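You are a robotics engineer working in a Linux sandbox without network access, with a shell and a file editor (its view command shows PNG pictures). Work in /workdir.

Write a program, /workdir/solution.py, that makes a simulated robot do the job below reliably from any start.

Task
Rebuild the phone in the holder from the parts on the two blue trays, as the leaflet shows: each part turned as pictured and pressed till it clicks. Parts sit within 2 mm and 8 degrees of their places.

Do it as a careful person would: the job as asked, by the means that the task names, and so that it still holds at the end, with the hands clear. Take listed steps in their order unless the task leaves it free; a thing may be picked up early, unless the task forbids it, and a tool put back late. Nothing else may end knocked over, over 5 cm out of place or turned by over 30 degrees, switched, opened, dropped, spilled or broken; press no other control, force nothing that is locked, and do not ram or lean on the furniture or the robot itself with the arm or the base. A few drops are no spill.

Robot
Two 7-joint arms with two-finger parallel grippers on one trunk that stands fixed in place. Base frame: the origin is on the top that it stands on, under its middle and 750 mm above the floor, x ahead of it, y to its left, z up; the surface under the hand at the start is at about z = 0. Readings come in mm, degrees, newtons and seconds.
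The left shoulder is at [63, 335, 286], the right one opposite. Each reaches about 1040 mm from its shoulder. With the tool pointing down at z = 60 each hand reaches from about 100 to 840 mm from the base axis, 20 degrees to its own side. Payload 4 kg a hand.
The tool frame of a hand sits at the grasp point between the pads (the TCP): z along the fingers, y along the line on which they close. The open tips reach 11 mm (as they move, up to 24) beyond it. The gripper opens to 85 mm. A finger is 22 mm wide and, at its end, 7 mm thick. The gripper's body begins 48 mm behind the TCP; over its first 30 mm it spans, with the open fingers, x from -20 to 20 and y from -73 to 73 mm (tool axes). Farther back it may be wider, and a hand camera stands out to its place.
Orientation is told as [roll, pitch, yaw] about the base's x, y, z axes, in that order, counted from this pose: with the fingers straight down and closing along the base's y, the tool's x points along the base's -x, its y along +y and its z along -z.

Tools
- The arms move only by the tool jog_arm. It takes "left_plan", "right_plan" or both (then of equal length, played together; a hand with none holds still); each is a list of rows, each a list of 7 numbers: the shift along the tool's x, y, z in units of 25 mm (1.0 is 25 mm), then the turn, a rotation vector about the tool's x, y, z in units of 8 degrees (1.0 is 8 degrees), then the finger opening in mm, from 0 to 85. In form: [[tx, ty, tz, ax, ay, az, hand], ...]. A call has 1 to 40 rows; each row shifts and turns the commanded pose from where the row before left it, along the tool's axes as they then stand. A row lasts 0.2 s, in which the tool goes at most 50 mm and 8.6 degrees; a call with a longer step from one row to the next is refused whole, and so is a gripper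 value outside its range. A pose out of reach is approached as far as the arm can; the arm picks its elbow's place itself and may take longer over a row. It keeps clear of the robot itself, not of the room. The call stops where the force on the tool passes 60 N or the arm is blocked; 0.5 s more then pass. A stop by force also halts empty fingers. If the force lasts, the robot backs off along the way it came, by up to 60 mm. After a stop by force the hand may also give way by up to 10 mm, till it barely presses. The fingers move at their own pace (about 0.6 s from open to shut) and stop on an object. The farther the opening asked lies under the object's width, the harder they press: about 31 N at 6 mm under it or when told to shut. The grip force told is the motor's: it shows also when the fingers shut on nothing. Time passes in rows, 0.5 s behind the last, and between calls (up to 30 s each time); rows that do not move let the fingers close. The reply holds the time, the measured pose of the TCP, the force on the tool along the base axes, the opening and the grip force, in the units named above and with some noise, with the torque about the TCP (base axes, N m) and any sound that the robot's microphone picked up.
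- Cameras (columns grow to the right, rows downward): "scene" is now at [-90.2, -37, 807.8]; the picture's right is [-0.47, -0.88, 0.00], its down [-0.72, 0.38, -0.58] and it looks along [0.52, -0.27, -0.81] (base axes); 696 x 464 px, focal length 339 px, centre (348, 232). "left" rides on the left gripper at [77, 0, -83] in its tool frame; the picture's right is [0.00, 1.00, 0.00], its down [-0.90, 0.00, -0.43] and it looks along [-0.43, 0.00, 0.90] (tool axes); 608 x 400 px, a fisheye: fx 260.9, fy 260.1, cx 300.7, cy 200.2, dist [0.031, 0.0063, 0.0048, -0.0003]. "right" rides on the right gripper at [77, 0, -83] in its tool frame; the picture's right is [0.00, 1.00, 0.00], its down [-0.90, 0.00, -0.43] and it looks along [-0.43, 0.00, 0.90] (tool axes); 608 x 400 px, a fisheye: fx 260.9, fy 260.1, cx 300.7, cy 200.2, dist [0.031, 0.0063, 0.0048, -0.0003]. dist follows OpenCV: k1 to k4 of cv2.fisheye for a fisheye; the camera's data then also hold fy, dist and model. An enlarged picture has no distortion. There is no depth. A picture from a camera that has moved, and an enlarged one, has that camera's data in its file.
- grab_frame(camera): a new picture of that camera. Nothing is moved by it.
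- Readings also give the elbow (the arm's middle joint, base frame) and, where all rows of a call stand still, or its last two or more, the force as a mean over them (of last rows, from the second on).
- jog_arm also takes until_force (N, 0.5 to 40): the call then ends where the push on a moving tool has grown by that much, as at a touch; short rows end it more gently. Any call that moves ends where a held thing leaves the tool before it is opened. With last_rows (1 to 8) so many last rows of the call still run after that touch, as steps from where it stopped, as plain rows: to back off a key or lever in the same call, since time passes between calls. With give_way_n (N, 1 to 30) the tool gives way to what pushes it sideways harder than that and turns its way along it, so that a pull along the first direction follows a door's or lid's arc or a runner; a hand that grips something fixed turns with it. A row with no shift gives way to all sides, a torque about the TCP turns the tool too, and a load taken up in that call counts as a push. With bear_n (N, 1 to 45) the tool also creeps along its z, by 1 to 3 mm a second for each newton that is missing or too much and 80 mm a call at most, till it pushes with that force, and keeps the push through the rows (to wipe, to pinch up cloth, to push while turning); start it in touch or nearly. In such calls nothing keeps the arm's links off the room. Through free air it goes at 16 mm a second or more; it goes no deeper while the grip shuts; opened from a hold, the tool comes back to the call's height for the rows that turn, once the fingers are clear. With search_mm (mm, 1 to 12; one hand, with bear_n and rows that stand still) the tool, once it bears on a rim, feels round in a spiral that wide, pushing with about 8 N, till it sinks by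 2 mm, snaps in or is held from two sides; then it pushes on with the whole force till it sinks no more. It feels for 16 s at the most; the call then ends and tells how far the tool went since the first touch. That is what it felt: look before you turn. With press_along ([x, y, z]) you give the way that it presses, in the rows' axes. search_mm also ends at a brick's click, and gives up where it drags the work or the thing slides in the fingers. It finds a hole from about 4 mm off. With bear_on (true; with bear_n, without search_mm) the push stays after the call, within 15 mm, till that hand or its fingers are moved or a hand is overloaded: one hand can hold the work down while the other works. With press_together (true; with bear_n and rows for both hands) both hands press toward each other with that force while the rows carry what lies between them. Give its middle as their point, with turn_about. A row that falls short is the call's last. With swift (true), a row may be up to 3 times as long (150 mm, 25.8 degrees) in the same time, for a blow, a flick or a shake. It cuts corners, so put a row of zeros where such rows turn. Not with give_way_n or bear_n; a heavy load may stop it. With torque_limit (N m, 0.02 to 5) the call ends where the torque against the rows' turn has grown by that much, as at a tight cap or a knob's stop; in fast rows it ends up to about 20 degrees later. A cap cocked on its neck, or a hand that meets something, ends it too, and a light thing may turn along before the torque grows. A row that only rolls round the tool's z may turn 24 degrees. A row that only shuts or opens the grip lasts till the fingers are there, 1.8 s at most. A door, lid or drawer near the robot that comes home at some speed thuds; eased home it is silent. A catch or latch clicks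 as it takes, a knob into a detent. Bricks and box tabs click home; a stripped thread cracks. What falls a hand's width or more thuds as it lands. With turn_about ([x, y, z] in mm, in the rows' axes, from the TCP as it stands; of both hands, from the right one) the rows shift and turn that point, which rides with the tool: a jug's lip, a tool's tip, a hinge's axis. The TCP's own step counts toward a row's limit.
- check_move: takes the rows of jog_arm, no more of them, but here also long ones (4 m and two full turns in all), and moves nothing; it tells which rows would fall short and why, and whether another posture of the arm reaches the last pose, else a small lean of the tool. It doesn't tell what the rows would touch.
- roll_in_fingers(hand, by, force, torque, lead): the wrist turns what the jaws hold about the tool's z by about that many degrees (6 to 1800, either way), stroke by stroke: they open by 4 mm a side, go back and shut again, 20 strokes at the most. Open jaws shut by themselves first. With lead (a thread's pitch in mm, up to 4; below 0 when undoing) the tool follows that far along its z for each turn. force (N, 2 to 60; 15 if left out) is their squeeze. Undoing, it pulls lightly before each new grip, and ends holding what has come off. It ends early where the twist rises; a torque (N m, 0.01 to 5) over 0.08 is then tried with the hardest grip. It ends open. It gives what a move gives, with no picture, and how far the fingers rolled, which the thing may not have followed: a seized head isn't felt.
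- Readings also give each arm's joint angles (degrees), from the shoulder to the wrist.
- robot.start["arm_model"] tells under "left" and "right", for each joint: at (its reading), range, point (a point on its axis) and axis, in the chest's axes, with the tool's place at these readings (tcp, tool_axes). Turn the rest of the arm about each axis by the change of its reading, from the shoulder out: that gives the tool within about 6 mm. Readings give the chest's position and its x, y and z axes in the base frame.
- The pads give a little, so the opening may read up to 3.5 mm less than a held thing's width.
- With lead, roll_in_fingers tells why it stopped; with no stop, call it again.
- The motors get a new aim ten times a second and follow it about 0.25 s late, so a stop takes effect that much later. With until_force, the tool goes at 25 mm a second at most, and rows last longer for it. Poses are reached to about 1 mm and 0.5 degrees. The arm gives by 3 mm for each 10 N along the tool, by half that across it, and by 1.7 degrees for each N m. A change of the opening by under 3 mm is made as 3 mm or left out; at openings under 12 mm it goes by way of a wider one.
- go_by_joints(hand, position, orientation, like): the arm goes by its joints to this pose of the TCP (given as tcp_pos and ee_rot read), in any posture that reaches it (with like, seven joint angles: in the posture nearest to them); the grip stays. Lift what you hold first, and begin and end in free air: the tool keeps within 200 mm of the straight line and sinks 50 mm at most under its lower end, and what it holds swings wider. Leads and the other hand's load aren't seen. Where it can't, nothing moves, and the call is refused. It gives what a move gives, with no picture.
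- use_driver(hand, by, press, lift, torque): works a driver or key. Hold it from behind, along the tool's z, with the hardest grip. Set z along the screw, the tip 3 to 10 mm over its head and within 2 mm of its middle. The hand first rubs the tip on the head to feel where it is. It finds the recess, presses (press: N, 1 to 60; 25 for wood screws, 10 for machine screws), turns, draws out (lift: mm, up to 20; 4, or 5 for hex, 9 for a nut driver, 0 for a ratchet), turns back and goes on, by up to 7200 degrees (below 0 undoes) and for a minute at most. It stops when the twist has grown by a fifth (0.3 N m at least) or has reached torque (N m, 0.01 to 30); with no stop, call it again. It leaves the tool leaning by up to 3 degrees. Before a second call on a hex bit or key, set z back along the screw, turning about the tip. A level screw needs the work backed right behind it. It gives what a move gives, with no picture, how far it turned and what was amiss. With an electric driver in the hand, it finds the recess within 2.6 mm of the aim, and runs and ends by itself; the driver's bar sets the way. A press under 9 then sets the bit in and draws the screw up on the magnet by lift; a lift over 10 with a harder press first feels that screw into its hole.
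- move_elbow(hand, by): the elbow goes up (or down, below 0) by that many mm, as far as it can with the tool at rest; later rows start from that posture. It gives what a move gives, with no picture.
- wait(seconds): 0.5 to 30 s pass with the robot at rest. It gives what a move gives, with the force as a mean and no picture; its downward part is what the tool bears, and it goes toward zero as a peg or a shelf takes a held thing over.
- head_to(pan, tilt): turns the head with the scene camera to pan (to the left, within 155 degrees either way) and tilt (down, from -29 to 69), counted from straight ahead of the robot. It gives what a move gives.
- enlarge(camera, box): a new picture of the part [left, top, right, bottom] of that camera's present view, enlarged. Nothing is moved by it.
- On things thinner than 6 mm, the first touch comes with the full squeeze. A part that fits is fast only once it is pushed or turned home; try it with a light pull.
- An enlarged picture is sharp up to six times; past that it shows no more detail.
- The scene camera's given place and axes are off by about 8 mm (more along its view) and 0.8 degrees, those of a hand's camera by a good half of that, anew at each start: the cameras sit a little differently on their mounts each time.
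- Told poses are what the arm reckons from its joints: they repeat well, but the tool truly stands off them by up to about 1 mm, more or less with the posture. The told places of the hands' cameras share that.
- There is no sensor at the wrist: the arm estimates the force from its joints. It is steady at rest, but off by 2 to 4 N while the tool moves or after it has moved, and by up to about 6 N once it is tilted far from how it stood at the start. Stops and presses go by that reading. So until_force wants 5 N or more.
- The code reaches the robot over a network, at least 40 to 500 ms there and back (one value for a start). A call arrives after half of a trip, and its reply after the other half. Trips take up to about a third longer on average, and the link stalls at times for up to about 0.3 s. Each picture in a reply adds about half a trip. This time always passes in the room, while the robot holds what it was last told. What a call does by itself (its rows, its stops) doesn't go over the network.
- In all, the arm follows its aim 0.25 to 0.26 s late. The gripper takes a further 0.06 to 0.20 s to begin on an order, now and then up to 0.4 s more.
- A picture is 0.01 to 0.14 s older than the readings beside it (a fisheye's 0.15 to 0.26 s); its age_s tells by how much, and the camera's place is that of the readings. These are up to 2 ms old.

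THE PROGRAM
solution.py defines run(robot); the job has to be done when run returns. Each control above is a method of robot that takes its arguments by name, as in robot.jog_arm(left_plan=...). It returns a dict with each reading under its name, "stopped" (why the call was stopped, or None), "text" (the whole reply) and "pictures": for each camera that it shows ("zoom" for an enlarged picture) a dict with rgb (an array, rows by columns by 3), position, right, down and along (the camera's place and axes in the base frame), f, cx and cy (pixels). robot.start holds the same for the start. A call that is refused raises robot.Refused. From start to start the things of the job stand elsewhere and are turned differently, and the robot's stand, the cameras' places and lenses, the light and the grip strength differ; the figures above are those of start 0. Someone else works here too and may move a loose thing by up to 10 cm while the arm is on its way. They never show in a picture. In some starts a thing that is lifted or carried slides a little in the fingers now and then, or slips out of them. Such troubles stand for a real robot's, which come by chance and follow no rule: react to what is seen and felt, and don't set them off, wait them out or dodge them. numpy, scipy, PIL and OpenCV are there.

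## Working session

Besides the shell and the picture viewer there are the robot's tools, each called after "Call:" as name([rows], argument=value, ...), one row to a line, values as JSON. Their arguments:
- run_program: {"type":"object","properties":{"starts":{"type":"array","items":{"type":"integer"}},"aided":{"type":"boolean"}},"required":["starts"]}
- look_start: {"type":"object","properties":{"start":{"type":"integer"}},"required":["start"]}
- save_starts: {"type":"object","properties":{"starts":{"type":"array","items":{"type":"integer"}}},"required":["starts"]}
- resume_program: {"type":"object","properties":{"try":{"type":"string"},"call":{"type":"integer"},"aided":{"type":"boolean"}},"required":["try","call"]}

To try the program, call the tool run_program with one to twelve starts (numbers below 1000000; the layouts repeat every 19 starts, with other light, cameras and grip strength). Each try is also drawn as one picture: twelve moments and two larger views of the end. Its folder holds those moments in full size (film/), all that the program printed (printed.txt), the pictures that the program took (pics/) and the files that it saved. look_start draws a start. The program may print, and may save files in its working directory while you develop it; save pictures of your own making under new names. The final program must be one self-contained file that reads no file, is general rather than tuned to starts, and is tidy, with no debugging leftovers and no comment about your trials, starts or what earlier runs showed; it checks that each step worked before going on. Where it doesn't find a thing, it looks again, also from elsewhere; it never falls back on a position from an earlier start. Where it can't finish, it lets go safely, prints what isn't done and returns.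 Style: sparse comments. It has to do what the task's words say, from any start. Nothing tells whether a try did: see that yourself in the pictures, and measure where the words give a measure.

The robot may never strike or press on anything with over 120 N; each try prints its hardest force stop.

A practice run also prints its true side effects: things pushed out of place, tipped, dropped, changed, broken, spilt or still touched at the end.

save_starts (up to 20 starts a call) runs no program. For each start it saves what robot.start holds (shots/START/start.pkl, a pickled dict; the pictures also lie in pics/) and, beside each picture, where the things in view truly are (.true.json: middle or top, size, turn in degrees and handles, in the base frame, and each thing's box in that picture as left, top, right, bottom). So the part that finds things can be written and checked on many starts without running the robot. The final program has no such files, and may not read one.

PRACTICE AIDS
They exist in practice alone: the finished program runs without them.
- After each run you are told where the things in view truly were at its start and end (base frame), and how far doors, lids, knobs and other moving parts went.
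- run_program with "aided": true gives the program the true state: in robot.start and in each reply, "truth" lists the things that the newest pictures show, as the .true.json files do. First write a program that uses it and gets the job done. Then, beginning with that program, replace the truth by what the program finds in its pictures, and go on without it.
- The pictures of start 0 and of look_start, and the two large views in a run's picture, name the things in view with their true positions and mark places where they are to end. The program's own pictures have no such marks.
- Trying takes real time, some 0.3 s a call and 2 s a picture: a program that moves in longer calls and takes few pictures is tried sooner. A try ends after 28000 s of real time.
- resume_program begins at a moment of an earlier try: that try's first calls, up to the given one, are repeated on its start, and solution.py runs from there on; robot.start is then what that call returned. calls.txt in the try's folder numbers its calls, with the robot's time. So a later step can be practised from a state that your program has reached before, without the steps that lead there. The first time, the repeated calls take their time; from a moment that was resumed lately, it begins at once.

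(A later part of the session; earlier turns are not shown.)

Call:
run_program(starts=[9,18], aided=true)

```text
start 9: the program crashed; ended at 58 s after 34 calls; force stops 0; side effects: none; picture: runs/033_start9/film.png
truly, at the start (base frame, mm): rear camera middle [243.0, 171.0, 16.0], turned -75.0 degrees; earpiece middle [259.0, 111.0, 15.0], turned -75.0 degrees; front camera middle [274.0, 53.0, 16.0], turned -75.0 degrees; main board middle [304.0, -229.0, 15.0], turned -105.0 degrees; shield can middle [189.0, 157.0, 14.0], turned -75.0 degrees; charging board middle [203.0, 96.0, 16.0], turned -75.0 degrees; loudspeaker middle [220.0, 39.0, 16.0], turned -75.0 degrees; sim reader middle [135.0, 143.0, 15.0], turned -75.0 degrees; vibration motor middle [151.0, 83.0, 15.0], turned -75.0 degrees; slim battery middle [290.0, -305.0, 16.0], turned -105.0 degrees; flex strip middle [203.0, -282.0, 15.0], turned -105.0 degrees; board cover middle [223.0, -207.0, 15.0], turned -105.0 degrees; port bracket middle [166.0, 25.0, 15.0], turned -75.0 degrees; teal back cover middle [227.0, -372.0, 16.0], turned -105.0 degrees; phone leaflet middle [550.0, 42.0, 133.0], turned -98.0 degrees; large blue kitting tray middle [243.0, -295.0, 9.0], turned -105.0 degrees
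truly, at the end (base frame, mm): rear camera middle [243.0, 171.0, 16.0], turned -75.0 degrees; earpiece middle [293.0, 58.0, 7.0], turned -76.0 degrees; front camera middle [274.0, 53.0, 16.0], turned -75.0 degrees; main board middle [304.0, -229.0, 15.0], turned -105.0 degrees; shield can middle [189.0, 157.0, 14.0], turned -75.0 degrees; charging board middle [203.0, 96.0, 16.0], turned -75.0 degrees; loudspeaker middle [220.0, 39.0, 16.0], turned -75.0 degrees; sim reader middle [135.0, 143.0, 15.0], turned -75.0 degrees; vibration motor middle [151.0, 83.0, 15.0], turned -75.0 degrees; slim battery middle [290.0, -305.0, 16.0], turned -105.0 degrees; flex strip middle [203.0, -282.0, 15.0], turned -105.0 degrees; board cover middle [223.0, -207.0, 15.0], turned -105.0 degrees; port bracket middle [166.0, 25.0, 15.0], turned -75.0 degrees; teal back cover middle [227.0, -372.0, 16.0], turned -105.0 degrees; small blue kitting tray middle [203.0, 96.0, 8.0], turned -75.0 degrees; thumb nut middle [272.0, 296.0, 14.0], turned -90.0 degrees
times None
Traceback (most recent call last):
  File "solution.py", line 1494, in run
    try: _run(robot)
         ~~~~^^^^^^^
  File "solution.py", line 1407, in run
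    job.work()
    ~~~~~~~~^^
  File "solution.py", line 1515, in _work
    try: self.install(part); STATE['testing'] = False; break
         ~~~~~~~~~~~~^^^^^^
  File "solution.py", line 1490, in install
    _install(self, part)
    ~~~~~~~~^^^^^^^^^^^^
  File "solution.py", line 1362, in install
    self.search(part)
    ~~~~~~~~~~~^^^^^^
  File "solution.py", line 1482, in new
    return old(self, *a)
  File "solution.py", line 1143, in search
    if not any(self.inspect(part, spot) for spot in self.spots(part)):
           ~~~^^^^^^^^^^^^^^^^^^^^^^^^^^^^^^^^^^^^^^^^^^^^^^^^^^^^^^^
  File "solution.py", line 1143, in <genexpr>
    if not any(self.inspect(part, spot) for spot in self.spots(part)):
               ~~~~~~~~~~~~^^^^^^^^^^^^
  File "solution.py", line 1458, in new
    t = time.process_time(); out = old(self, *a); after(self, out, time.process_time() - t, *a); return out
                                   ~~~^^^^^^^^^^
  File "solution.py", line 1110, in inspect
    for seen in recognise(views, part, spot, NEAR):
                ~~~~~~~~~^^^^^^^^^^^^^^^^^^^^^^^^^
  File "solution.py", line 563, in recognise
    found.append(fitted(place))
                 ~~~~~~^^^^^^^
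  File "solution.py", line 557, in fitted
    return fit(views, shape, guess, part.doubt(3, 3, 3, 8, 8, 5), windows=(1, 0.7, 0.5, 0.3, 0.2))
TypeError: fit() got an unexpected keyword argument 'windows'

start 18: the program crashed; ended at 67 s after 34 calls; force stops 0; side effects: none; picture: runs/033_start18/film.png
truly, at the start (base frame, mm): rear camera middle [260.0, 121.0, 16.0], turned -82.0 degrees; earpiece middle [268.0, 60.0, 15.0], turned -82.0 degrees; front camera middle [276.0, 0.0, 16.0], turned -82.0 degrees; main board middle [357.0, -239.0, 15.0], turned -86.0 degrees; shield can middle [204.0, 114.0, 14.0], turned -82.0 degrees; charging board middle [211.0, 52.0, 16.0], turned -82.0 degrees; loudspeaker middle [221.0, -7.0, 16.0], turned -82.0 degrees; sim reader middle [149.0, 106.0, 15.0], turned -82.0 degrees; vibration motor middle [157.0, 45.0, 15.0], turned -82.0 degrees; slim battery middle [368.0, -316.0, 16.0], turned -86.0 degrees; flex strip middle [278.0, -321.0, 15.0], turned -86.0 degrees; board cover middle [273.0, -245.0, 15.0], turned -86.0 degrees; port bracket middle [165.0, -15.0, 15.0], turned -82.0 degrees; teal back cover middle [329.0, -399.0, 16.0], turned -86.0 degrees; phone leaflet middle [576.0, -142.0, 133.0], turned -97.0 degrees; large blue kitting tray middle [320.0, -322.0, 9.0], turned -86.0 degrees
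truly, at the end (base frame, mm): rear camera middle [260.0, 121.0, 16.0], turned -82.0 degrees; earpiece middle [344.0, -18.0, 2.0], turned 177.0 degrees; front camera middle [276.0, 0.0, 16.0], turned -82.0 degrees; main board middle [357.0, -239.0, 15.0], turned -86.0 degrees; shield can middle [204.0, 114.0, 14.0], turned -82.0 degrees; charging board middle [211.0, 52.0, 16.0], turned -82.0 degrees; loudspeaker middle [221.0, -7.0, 16.0], turned -82.0 degrees; sim reader middle [149.0, 106.0, 15.0], turned -82.0 degrees; vibration motor middle [157.0, 45.0, 15.0], turned -82.0 degrees; slim battery middle [368.0, -316.0, 16.0], turned -86.0 degrees; flex strip middle [278.0, -321.0, 15.0], turned -86.0 degrees; board cover middle [273.0, -245.0, 15.0], turned -86.0 degrees; port bracket middle [165.0, -15.0, 15.0], turned -82.0 degrees; teal back cover middle [329.0, -399.0, 16.0], turned -86.0 degrees; small blue kitting tray middle [211.0, 52.0, 8.0], turned -82.0 degrees; phone leaflet middle [576.0, -142.0, 133.0], turned -97.0 degrees
times None
Traceback (most recent call last):
  File "solution.py", line 1494, in run
    try: _run(robot)
         ~~~~^^^^^^^
  File "solution.py", line 1407, in run
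    job.work()
    ~~~~~~~~^^
  File "solution.py", line 1515, in _work
    try: self.install(part); STATE['testing'] = False; break
         ~~~~~~~~~~~~^^^^^^
  File "solution.py", line 1490, in install
    _install(self, part)
    ~~~~~~~~^^^^^^^^^^^^
  File "solution.py", line 1362, in install
    self.search(part)
    ~~~~~~~~~~~^^^^^^
  File "solution.py", line 1482, in new
    return old(self, *a)
  File "solution.py", line 1143, in search
    if not any(self.inspect(part, spot) for spot in self.spots(part)):
           ~~~^^^^^^^^^^^^^^^^^^^^^^^^^^^^^^^^^^^^^^^^^^^^^^^^^^^^^^^
  File "solution.py", line 1143, in <genexpr>
    if not any(self.inspect(part, spot) for spot in self.spots(part)):
               ~~~~~~~~~~~~^^^^^^^^^^^^
  File "solution.py", line 1458, in new
    t = time.process_time(); out = old(self, *a); after(self, out, time.process_time() - t, *a); return out
                                   ~~~^^^^^^^^^^
  File "solution.py", line 1110, in inspect
    for seen in recognise(views, part, spot, NEAR):
                ~~~~~~~~~^^^^^^^^^^^^^^^^^^^^^^^^^
  File "solution.py", line 563, in recognise
    found.append(fitted(place))
                 ~~~~~~^^^^^^^
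  File "solution.py", line 557, in fitted
    return fit(views, shape, guess, part.doubt(3, 3, 3, 8, 8, 5), windows=(1, 0.7, 0.5, 0.3, 0.2))
TypeError: fit() got an unexpected keyword argument 'windows'
```

```bash
cd /workdir; cat build.sh; wc -l src/*.py dev.py exp.py; cat dev.py; cat exp.py
```

```text
#!/bin/sh
cd /workdir
python - "$@" <<'P'
import glob,sys
s='\n\n'.join(open(f).read().strip('\n')+'\n' for f in sorted(glob.glob('src/*.py')))
open('final.py','w').write(s)
open('solution.py','w').write(s+''.join(open(f).read() for f in sys.argv[1:]))
P
   90 src/a_geom.py
  165 src/b_model.py
  311 src/c_vision.py
  267 src/d_arm.py
  573 src/e_job.py
   83 dev.py
   31 exp.py
 1520 total


# ---- development hooks ----
import pickle, sys, time
np.set_printoptions(precision=2, suppress=True, linewidth=220)
_out, _print = open('log.txt', 'w'), print
def print(*a):
    _print(*a, file=_out, flush=True)
    if sys._getframe(1).f_code.co_name in ('install', 'run', 'work') and not str(a[0]).startswith(('==', 'mounts', '{')) and 'on purpose' not in str(a[0]): _print(str(a[0]).replace('arm was stopped ', '')[:70], *a[1:])
LOG = {'views': [], 'fits': []}
STATE = {'part': '', 'job': None, 'n': 0, 'max': 12, 'drop': None}
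def _who():
    f = sys._getframe(2)
    while f.f_code.co_name.startswith('<'): f = f.f_back
    return f.f_code.co_name
def _truth(arm):
    for t in arm.reply.get('truth') or []: STATE.setdefault('truth', {})[t['name']] = t
_look, _fit, _play, _install, _run = Arm.look, fit, Arm.play, Job.install, run
def look(self, point, reach):
    v = _look(self, point, reach); v.index = len(LOG['views'])
    LOG['views'].append(dict(tag=STATE['part'] + ' ' + _who(), side=self.side, tcp=self.tcp, width=self.width, camera=v.camera, focal=v.focal, centre=v.centre, point=point, reach=reach, jpg=cv2.imencode('.png', v.rgb)[1]))
    return v
def fit(views, shape, guess, doubt, reach=0.0, swing=0.0, screens=()):
    s = _fit(views, shape, guess, doubt, reach, swing, screens); who = _who(); i = getattr(views[0], 'index', -1)
    if who != 'calibrate' and not (who == 'watch_phone' and reach):
        LOG['fits'].append(dict(who=who, view=i, slabs=shape.slabs, guess=guess, doubt=doubt, reach=reach, swing=swing, screens=[(a.slabs, b, c) for a, b, c in (*views[0].screens, *screens)], place=s.place, share=s.share))
        if who in ('recognise', 'find_trays', 'find_phone'): print(f'   v{i} {who} at {s.place[:3,3]} yaw {yaw_of(s.place):.1f} tilt {tilt_of(s.place):.1f} share {s.share:.2f}')
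        else: print(f'   v{i} {who} d {difference(guess, s.place)} z {s.place[2,3]:.2f} share {s.share:.2f} n {s.count}')
    return s
def play(self, poses, **o):
    f = sys._getframe(1); who = f.f_code.co_name; who2 = f.f_back.f_code.co_name
    if STATE['drop'] is not None and who2 == 'lay' and who == 'go' and f.f_locals['step'] == 15:
        k = max(1, int(len(poses) * STATE['drop'])); STATE['drop'] = None
        _play(self, poses[:k]); op = self.opening; self.opening = op + 9; _play(self, poses[k:k + 2] or poses[-1:]); self.opening = op; _play(self, [self.sent] * 2)
        print('DROPPED at', self.tips[:3, 3]); return 'dropped on purpose'
    st = _play(self, poses, **o); r = self.reply
    extra = [l for l in r['text'].split('\n') if not l.startswith(('time', 'left', 'right', 'chest', 'head', 'truth')) and 'as much as was asked' not in l]
    if who != 'go' or extra or st:
        print(f"{r['time']:.0f} {self.side[0]} {who2}.{who} tips {self.tips[:3,3]} F {self.reading('wrist_force')} w {self.width} {self.reading('gripper_force')} {'STOP' if st else ''} {str(extra or '')[:300]}")
    return st
def _wrap(name, after):
    old = getattr(Job, name)
    def new(self, *a):
        t = time.process_time(); out = old(self, *a); after(self, out, time.process_time() - t, *a); return out
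    setattr(Job, name, new)
def _p(place): return f'{place[:3, 3]} yaw {yaw_of(place):.1f} tilt {tilt_of(place):.1f}'
def _planned(self, ok, t, part):
    g = self.grasp
    key = ok and (self.arm.side, g.axis, int(g.shift), g.lean, round(g.roll), g.direct, part.name)
    if key != STATE.get('key'): print('  grasp', key, f'ov {self.bench.overlap(g, part.place, 0.7):.2f}' if ok else '', self.arm.reading('joint angles').round(), f'{t:.1f}s')
    STATE['key'] = key
def _located(self, ok, t, part):
    d = difference(self.bench.seat(part), part.place)
    if np.hypot(*d[:2]) < 15: print('  OFF', ok, d[[0, 1, 5]], 'level', round(self.bench.phone[2, 3], 2))
    elif not ok: print('  not located', _p(part.place))
def _inspected(self, ok, t, part, spot):
    print('  INSPECT', spot[:2], ok, _p(part.place) if ok else '', f'{t:.1f}s')
    tr = (self.robot.grab_frame(camera=self.arm.side).get('truth') or []) if 'truth' in self.robot.start else []
    for t in tr:
        if t['name'] == part.name: print('    truth', t['centre'], t.get('yaw'), t.get('tilt'))
_wrap('plan_fetch', _planned); _wrap('plan_press', _planned); _wrap('locate', _located); _wrap('inspect', _inspected)
_wrap('free', lambda self, out, t, part: print('  FREED to', _p(part.place), [k for k in part.failures if k[0] in ('push', 'draw') and part.failures[k]]))
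def _count(name):
    old = getattr(Job, name)
    def new(self, *a):
        print(name.upper()); STATE['n'] += 1
        if STATE['n'] > STATE['max']: raise SystemError('dev stop')
        return old(self, *a)
    setattr(Job, name, new)
_count('search')
def install(self, part):
    STATE['part'], STATE['job'] = part.name, self; b = self.bench; STATE['n'] = 0
    if not b.done: print('mounts', [a.mount[:3, 3] for a in self.arms], 'phone', _p(b.phone), 'trays', [_p(t.place) for t in b.trays])
    print('==', part.name)
    if 'drops' in STATE: STATE['drop'] = STATE['drops'](part)
    _install(self, part)
    STATE.setdefault('times', []).append(round(self.arm.reply['time']))
Arm.look, Arm.play, Job.install = look, play, install
def run(robot):
    try: _run(robot)
    except SystemError as e: print(e)
    finally:
        pickle.dump(LOG, open('log.pkl', 'wb')); print('times', STATE.get('times'))
CYCLES, FORCE_FREE = 2, 0.0
class _Home(Exception): pass
_take0, _plan_fetch0 = Job.take, Job.plan_fetch
def _take(self, part):
    if self.grasp.direct and STATE['drop'] is None and STATE.get('testing'): raise _Home
    return _take0(self, part)
def _plan_fetch(self, part):
    if not self.bench.at_home(part) and STATE.get('force'): STATE['force'] = False; return False
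    return _plan_fetch0(self, part)
Job.take, Job.plan_fetch = _take, _plan_fetch
def _work(self):
    rng = np.random.default_rng(int(self.robot.start['pictures']['scene']['rgb'][::7, ::7].sum())); STATE['max'] = 7
    self.prepare(); b = self.bench; lost = False
    for part in list(b.todo):
        STATE['testing'] = True
        for k in range(CYCLES):
            STATE['drops'] = lambda part: rng.uniform(0.1, 0.95); STATE['force'] = rng.random() < FORCE_FREE
            try: self.install(part); STATE['testing'] = False; break
            except _Home: print('HOME')
            except (Lost, SystemError) as e: print('LOST', e); _print('LOST', part.name, e); self.let_go(); lost = True; break
        else:
            STATE['testing'] = False; STATE['drops'] = lambda part: None; STATE['force'] = False
            if not lost: self.install(part)
        if not lost: b.tick_off()
        elif not STATE['testing'] and b.at_seat(part): pass
Job.work = _work
_spots0 = Job.spots
def _spots(self, part):
    for k, s in enumerate(_spots0(self, part)):
        if k < 5: yield s
Job.spots = _spots
```

```bash
cd /workdir; cat src/a_geom.py src/b_model.py
```

```text
"""Rebuilds the phone in the holder from the parts on the two blue trays, in the leaflet's order."""
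from collections import Counter
from dataclasses import dataclass
from itertools import product

import cv2
import numpy as np
from scipy.fft import irfft2, next_fast_len, rfft2
from scipy.spatial.distance import cdist
from scipy.spatial.transform import Rotation


# Poses are 4 x 4 matrices, in millimetres and degrees.

def turn(vector):
    return cv2.Rodrigues(np.radians(np.asarray(vector, float)))[0]


def turn_of(matrix):
    return Rotation.from_matrix(matrix[:3, :3]).as_rotvec(degrees=True)


def pose(position=(0, 0, 0), axes=None, yaw=0.0):
    out = np.eye(4)
    out[:3, :3] = turn([0, 0, yaw]) if axes is None else axes
    out[:3, 3] = position
    return out


def inverse(a):
    return pose(-a[:3, :3].T @ a[:3, 3], a[:3, :3].T)


def apply(a, points):
    return np.asarray(points, float) @ a[:3, :3].T + a[:3, 3]


def nudged(a, step):
    """The pose shifted along and turned about its own axes."""
    return a @ pose(step[:3], turn(step[3:]))


def difference(a, b):
    d = inverse(a) @ b
    return np.r_[d[:3, 3], turn_of(d)]


def raised(a, height):
    return pose((0, 0, height)) @ a


def at_height(a, z):
    return raised(a, z - a[2, 3])


def bearing(vector):
    return float(np.degrees(np.arctan2(vector[1], vector[0])))


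def yaw_of(a):
    return bearing(a[:2, 0])


def levelled(a, z=None):
    return pose((a[0, 3], a[1, 3], a[2, 3] if z is None else z), yaw=yaw_of(a))


def tilt_of(a):
    return float(np.degrees(np.arccos(np.clip(abs(a[2, 2]), 0, 1))))


def wrapped(angle, period=360):
    return (angle + period / 2) % period - period / 2


def square_up(axes):
    u, _, v = np.linalg.svd(np.asarray(axes, float))
    return u @ v


def on_level(place, eye, z):
    """The pose moved along the line of sight to that height."""
    line = place[:3, 3] - eye
    return pose(line * (z - place[2, 3]) / line[2]) @ place


def turned_like(place, like, period):
    """Of the poses that look the same, the one that is turned most like the given one."""
    apart = yaw_of(inverse(place) @ like)
    return place @ pose(yaw=apart - wrapped(apart, period) if period else apart)
# The things, each as slabs of one colour: x to the phone's right, y to its top, z up from the foot.

def slab(x, y, w, h, corner, low, high=None, fillet=0.0):
    return x, y, w, h, corner, low, low if high is None else high, fillet


def disc(x, y, diameter, low, high=None, fillet=0.0):
    return slab(x, y, diameter, diameter, diameter / 2, low, high, fillet)


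def rib(x0, y0, x1, y1):
    return slab((x0 + x1) / 2, (y0 + y1) / 2, x1 - x0 or 1.2, y1 - y0 or 1.2, 0, FLOOR, RIM, 0.9)


FLOOR, RIM = 17.6, 19.6
FAINT = 0.08
EDGE_NOISE = 0.25
PLATE = slab(0, 0, 81.5, 166, 0.8, 11.8)
TABS = [slab(x, 0, 23, 20.4, 0, 0, 5.3) for x in (-52.5, 52.5)]
CLAMPS = [slab(0, y, 43.5, 15, 1, 12, 18, 0.55) for y in (-72.2, 72.2)]
SCREWS = [disc(x, y, 6.15, 20.25) for x in (-12, 12) for y in (-73, 73)]
RIBS = [
    rib(-24.5, 60.5, -2.5, 60.5), rib(1.5, 58.4, 11.5, 58.4), rib(15.5, 58.9, 23.5, 58.9),
    rib(1.5, 47.6, 11.5, 47.6), rib(15.5, 47.1, 23.5, 47.1),
    rib(-26.45, 47.5, -26.45, 58.5), rib(-0.5, 47.5, -0.5, 58.5), rib(13.5, 49, 13.5, 57), rib(25.45, 49, 25.45, 57),
    rib(-25, 45.45, 25, 45.45), rib(-26.95, 13.5, -26.95, 43.5), rib(26.95, 13.5, 26.95, 43.5),
    rib(-26.5, 11.45, 25.5, 11.45), rib(-14.45, -38.5, -14.45, 9.5), rib(-26.5, -16.55, -16.5, -16.55),
    rib(-26, -24.6, -17, -24.6), rib(-26, -37.5, -17, -37.5), rib(27.4, -38.5, 27.4, 9.5),
    rib(-24.5, -40.55, 25.5, -40.55), rib(-26.45, -57.5, -26.45, -42.5), rib(6, -57.5, 6, -42.5),
    rib(26.45, -57.5, 26.45, -42.5), rib(-24.5, -59.5, 4, -59.5), rib(8, -59.5, 24.5, -59.5)]
FRAME = [PLATE, slab(0, 0, 59, 127, 10.5, RIM), *CLAMPS, *SCREWS, *RIBS]
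RELIEF = [PLATE, slab(0, 0, 59, 127, 10.5, FLOOR), *TABS, *CLAMPS, *SCREWS, *RIBS,
          *[s for side in (-1, 1) for s in (rib(side * 28.9, -56, side * 28.9, 56), disc(side * 53.7, 0, 10, 5.3, 8),
                                            rib(-22, side * 62.9, 22, side * 62.9))]]
SLABS = {
    "earpiece": [slab(0, 0, 11.95, 8.95, 1.3, 0.2, 4.55, 0.35), slab(0, 0, 9, 5.5, 1.1, 4.55)],
    "front camera": [slab(0, 0, 9.85, 9.85, 0.9, 0.2, 4.5, 0.3), slab(0, 0, 7.5, 7.5, 0.8, 4.6, 5.05),
                     disc(0, 0, 4.1, 5.25)],
    "rear camera": [slab(0, 0, 23.9, 12.8, 1.6, 0.2, 4.55, 0.35), slab(0, 0, 22.35, 11.35, 1.1, 4.85),
                    disc(-5.5, 0, 8.3, 6.35), disc(-5.5, 0, 6.55, 6.35), slab(6.5, 0, 7, 7, 0, 4.95),
                    disc(6.5, 0, 5.65, 5.75), disc(6.5, 0, 4.4, 5.75)],
    "main board": [slab(0, 0, 52, 32, 2.1, 1, 2.05, 0.1), slab(-10, 5, 24.8, 15.8, 1, 2.1),
                   slab(-10, 5, 22.85, 13.8, 0.4, 2.1), slab(12.9, 4, 14.9, 18, 0.5, 2.1, 3.25, 0.3),
                   slab(12.9, 4, 11.7, 14.1, 0, 3.35), disc(-23, 12.5, 3.9, 2.1), disc(23, -12.5, 3.9, 2.1)],
    "shield can": [slab(0, 0, 23.9, 14.9, 1.05, 0.1, 2.35, 0.3), slab(0, 0, 20, 11, 1.1, 2.45),
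                   *[disc(x, y, 1, 2.45) for x in (-7, 7) for y in (-3, 3)]],
    "charging board": [slab(0, 0, 30.4, 16.95, 1.55, 1, 2, 0.15), slab(10.4, -7.95, 9, 8, 1.2, 2.4, 5.1, 1.3),
                       disc(-7, -3.5, 4.05, 2, 3.1), slab(6.25, 4.85, 8.5, 0.6, 0, 2.05),
                       slab(6.25, 3.15, 8.5, 0.6, 0, 2.05)],
    "loudspeaker": [slab(0, 0, 18.4, 17, 2.1, 0.1, 5, 0.55), slab(0, -2, 13.9, 9.4, 1.1, 5.2),
                    slab(0, 6.2, 12, 2.5, 0, 5.15)],
    "vibration motor": [disc(0, 0, 10.95, 0.1, 3.95, 0.85), disc(0, 0, 8.5, 4.15)],
    "sim reader": [slab(0, 0, 11.9, 25.9, 0.8, 0.1, 2.5, 0.2), slab(0, 0, 11.25, 25.3, 0.7, 3.35),
                   *[slab(0, y, 7.1, 7.6, 0, 3.5) for y in (-6.3, 6.3)]],
    "slim battery": [slab(0, 0, 38.9, 49.5, 1.3, 0, 5.1, 0.5), slab(0, 23.15, 39, 3.1, 0, 5.1),
                     slab(14.1, -11.2, 9, 12, 0, 5.1), slab(-12, -17.6, 8, 8, 0, 5.1)],
    "flex strip": [slab(0, 0, 12.1, 57.5, 0, 3.08, 3.4), *[slab(0, y, 12.1, 5, 0, 3.45) for y in (-31.25, 31.25)]],
    "port bracket": [slab(0, 0, 29.9, 10.85, 1.6, 4, 5, 0.2), *[slab(x, 0, 6, 3, 0, 5.05) for x in (-7, 7)]],
    "board cover": [slab(0, 0, 51.1, 31.05, 1.7, 4, 5, 0.3), *[slab(x, 0, 16, 22, 0, 5.15) for x in (-12, 12)],
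                    *[slab(x, 0, 10.1, 3.1, 0, 5.15) for x in (-12, 12)]],
    "teal back cover": [slab(0, 0, 60.1, 127.8, 10.5, 0, 5.9, 2.65), slab(-12, 51, 24.6, 12.9, 5, 6.35),
                        disc(5.4, 51.1, 3.85, 6.3)],
}
PALETTE = {"black": (15, 16, 16), "slate": (34, 36, 38), "silver": (75, 76, 70), "gold": (78, 64, 30),
           "red": (62, 18, 15), "pink": (73, 53, 41), "green": (20, 42, 25), "teal": (13, 56, 51),
           "yellow": (106, 82, 12), "orange": (88, 52, 21), "cream": (120, 115, 82), "olive": (40, 36, 25)}
COLOURS = {
    "earpiece": "silver black", "front camera": "gold black silver",
    "rear camera": "silver black silver black olive silver black",
    "main board": "black gold black silver pink gold gold", "shield can": "silver silver black black black black",
    "charging board": "green silver gold gold gold", "loudspeaker": "black slate red",
    "vibration motor": "red silver", "sim reader": "silver silver gold gold",
    "slim battery": "silver yellow green slate", "flex strip": "orange silver silver",
    "port bracket": "silver black black", "board cover": "black slate slate gold gold",
    "teal back cover": "teal slate cream"}

# The finger pads, wide open, as the hand's camera sees them: x along the tool's y, y along its z.
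PADS = [s for side in (-1, 1) for s in (slab(side * 46.35, -19.6, 6.7, 34.4, 0, -11, 11),
                                        slab(side * 47.15, -19.6, 5.1, 34.4, 0, 11.01))]
TRAY, FOOT, PROUD = 5.4, 13.0, 1.0


def fingers(opening):
    return [s for side in (-1, 1) for s in (slab(0, side * (opening / 2 + 3.6), 22, 7.2, 0, 2, 37.5),
                                            slab(0, side * (opening / 2 + 12), 13, 14, 0, 6, 60),
                                            slab(0, side * (opening / 2 + 12), 30, 22, 0, 34, 70))]


@dataclass(eq=False)
class Part:
    name: str
    home: tuple     # its tray, and its pedestal's place there
    seat: tuple     # the middle of its foot in the phone
    period: int     # the turn after which it looks the same; 0 if round
    grips: tuple    # those with room in the phone: the axis along which the fingers close, the shift across
    bite: float     # the height of the fingertips over its foot
    button: tuple = (0, 0)

    def __post_init__(self):
        self.shape = Shape(SLABS[self.name], 0.5, COLOURS[self.name].split())
        self.top = float(self.shape.high.max())
        _, _, length, breadth, self.corner, under, _, _ = SLABS[self.name][0]
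        self.size = np.array([length, breadth])
        self.rim = float(self.shape.slabs[(self.shape.slabs[:, 2:4] > 0.93 * self.size).all(1), 6].max())
        self.sole = np.array([(*xy, 0) for xy in product(*[np.linspace(-1, 1, 7) * (half - 0.3 * self.corner)
                                                            for half in self.size / 2])])
        self.pedestal = slab(*self.home[1:], *0.7 * self.size, 0, TRAY, FOOT + (under if under > 2 else 0))
        self.place = None
        self.failures = Counter()

    def slabs_at(self, x, y, z):
        return [np.add(s, (x, y, 0, 0, 0, z, z, 0)) for s in SLABS[self.name]]

    def doubt(self, *spread):
        return [*spread[:5], spread[5] if self.period else 0.01]

    def spare_grips(self):
        """The ways to take it when it lies badly."""
        if self.name == "flex strip" or not self.period:
            return self.grips
        grips = [(axis, shift) for axis in (0, 1) for shift in range(-48, 49, 4)
                 if self.size[axis] < 70 and abs(shift) <= self.size[1 - axis] / 2 - self.corner + 6]
        return [(axis, shift) for axis, shift in grips if self.name != "charging board" or axis == 0 or shift < -6]


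def parts_in_order():
    return [
        Part("earpiece", (0, 0, 58), (6.5, 53, FLOOR), 180, ((1, 0),), 1.1),
        Part("front camera", (0, 60, 58), (19.5, 53, FLOOR), 90, ((1, 4.5),), 1.3),
        Part("rear camera", (0, -62, 58), (-13.5, 53, FLOOR), 360, ((1, 0),), 1.5),
        Part("main board", (1, -80, 42), (0, 28.5, FLOOR), 360, ((0, 0),), -1.3, (-2, 0)),
        Part("shield can", (0, -62, 2), (-10, 33.5, RIM), 180, ((0, 0), (1, 0)), -1.5),
        Part("charging board", (0, 0, 2), (-10.35, -50, FLOOR), 360, ((0, 0),), -1.3, (-2, 0)),
        Part("loudspeaker", (0, 60, 2), (16.15, -50, FLOOR), 360, ((1, 1.5),), 1.5),
        Part("vibration motor", (0, 0, -54), (-21.5, -31, FLOOR), 0, ((0, 0),), 1.0),
        Part("sim reader", (0, -62, -54), (-21.5, -2.5, FLOOR), 180, ((0, 0),), 0.3),
        Part("slim battery", (1, -2.5, 48), (6.5, -14.5, FLOOR), 360, ((0, 3),), 2.0),
        Part("flex strip", (1, -2.5, -42), (-4, -15, RIM), 180, ((0, 29), (0, -29)), 0.3),
        Part("port bracket", (0, 60, -54), (-10.35, -48, RIM), 180, ((0, 0),), 1.7),
        Part("board cover", (1, -80, -42), (0, 28.5, RIM), 180, ((0, 0), (1, 0)), 1.7),
        Part("teal back cover", (1, 78, 4), (0, 0, RIM), 360, ((0, 0),), 0.5)]


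class Tray:
    def __init__(self, width, parts):
        self.parts = parts
        self.plate = slab(0, 0, width, 186, 8.5, 0, TRAY, 1.3)
        self.shape = Shape([self.plate] + [part.pedestal for part in parts], 1.5)
        self.place = None

    def home(self, part):
        return self.place @ pose((*part.home[1:], FOOT))

    def holds(self, part):
        return self.place is None or np.linalg.norm(difference(self.home(part), part.place)[:3]) < 4

    def laden(self):
        return Shape([self.plate] + [s for part in self.parts for s in (
            part.slabs_at(*part.home[1:], FOOT) if self.holds(part) else [part.pedestal])], 1.5)

    def move(self, place):
        riders = [part for part in self.parts if self.holds(part)]
        self.place = levelled(place, 0)
        for part in riders:
            part.place = self.home(part)
```

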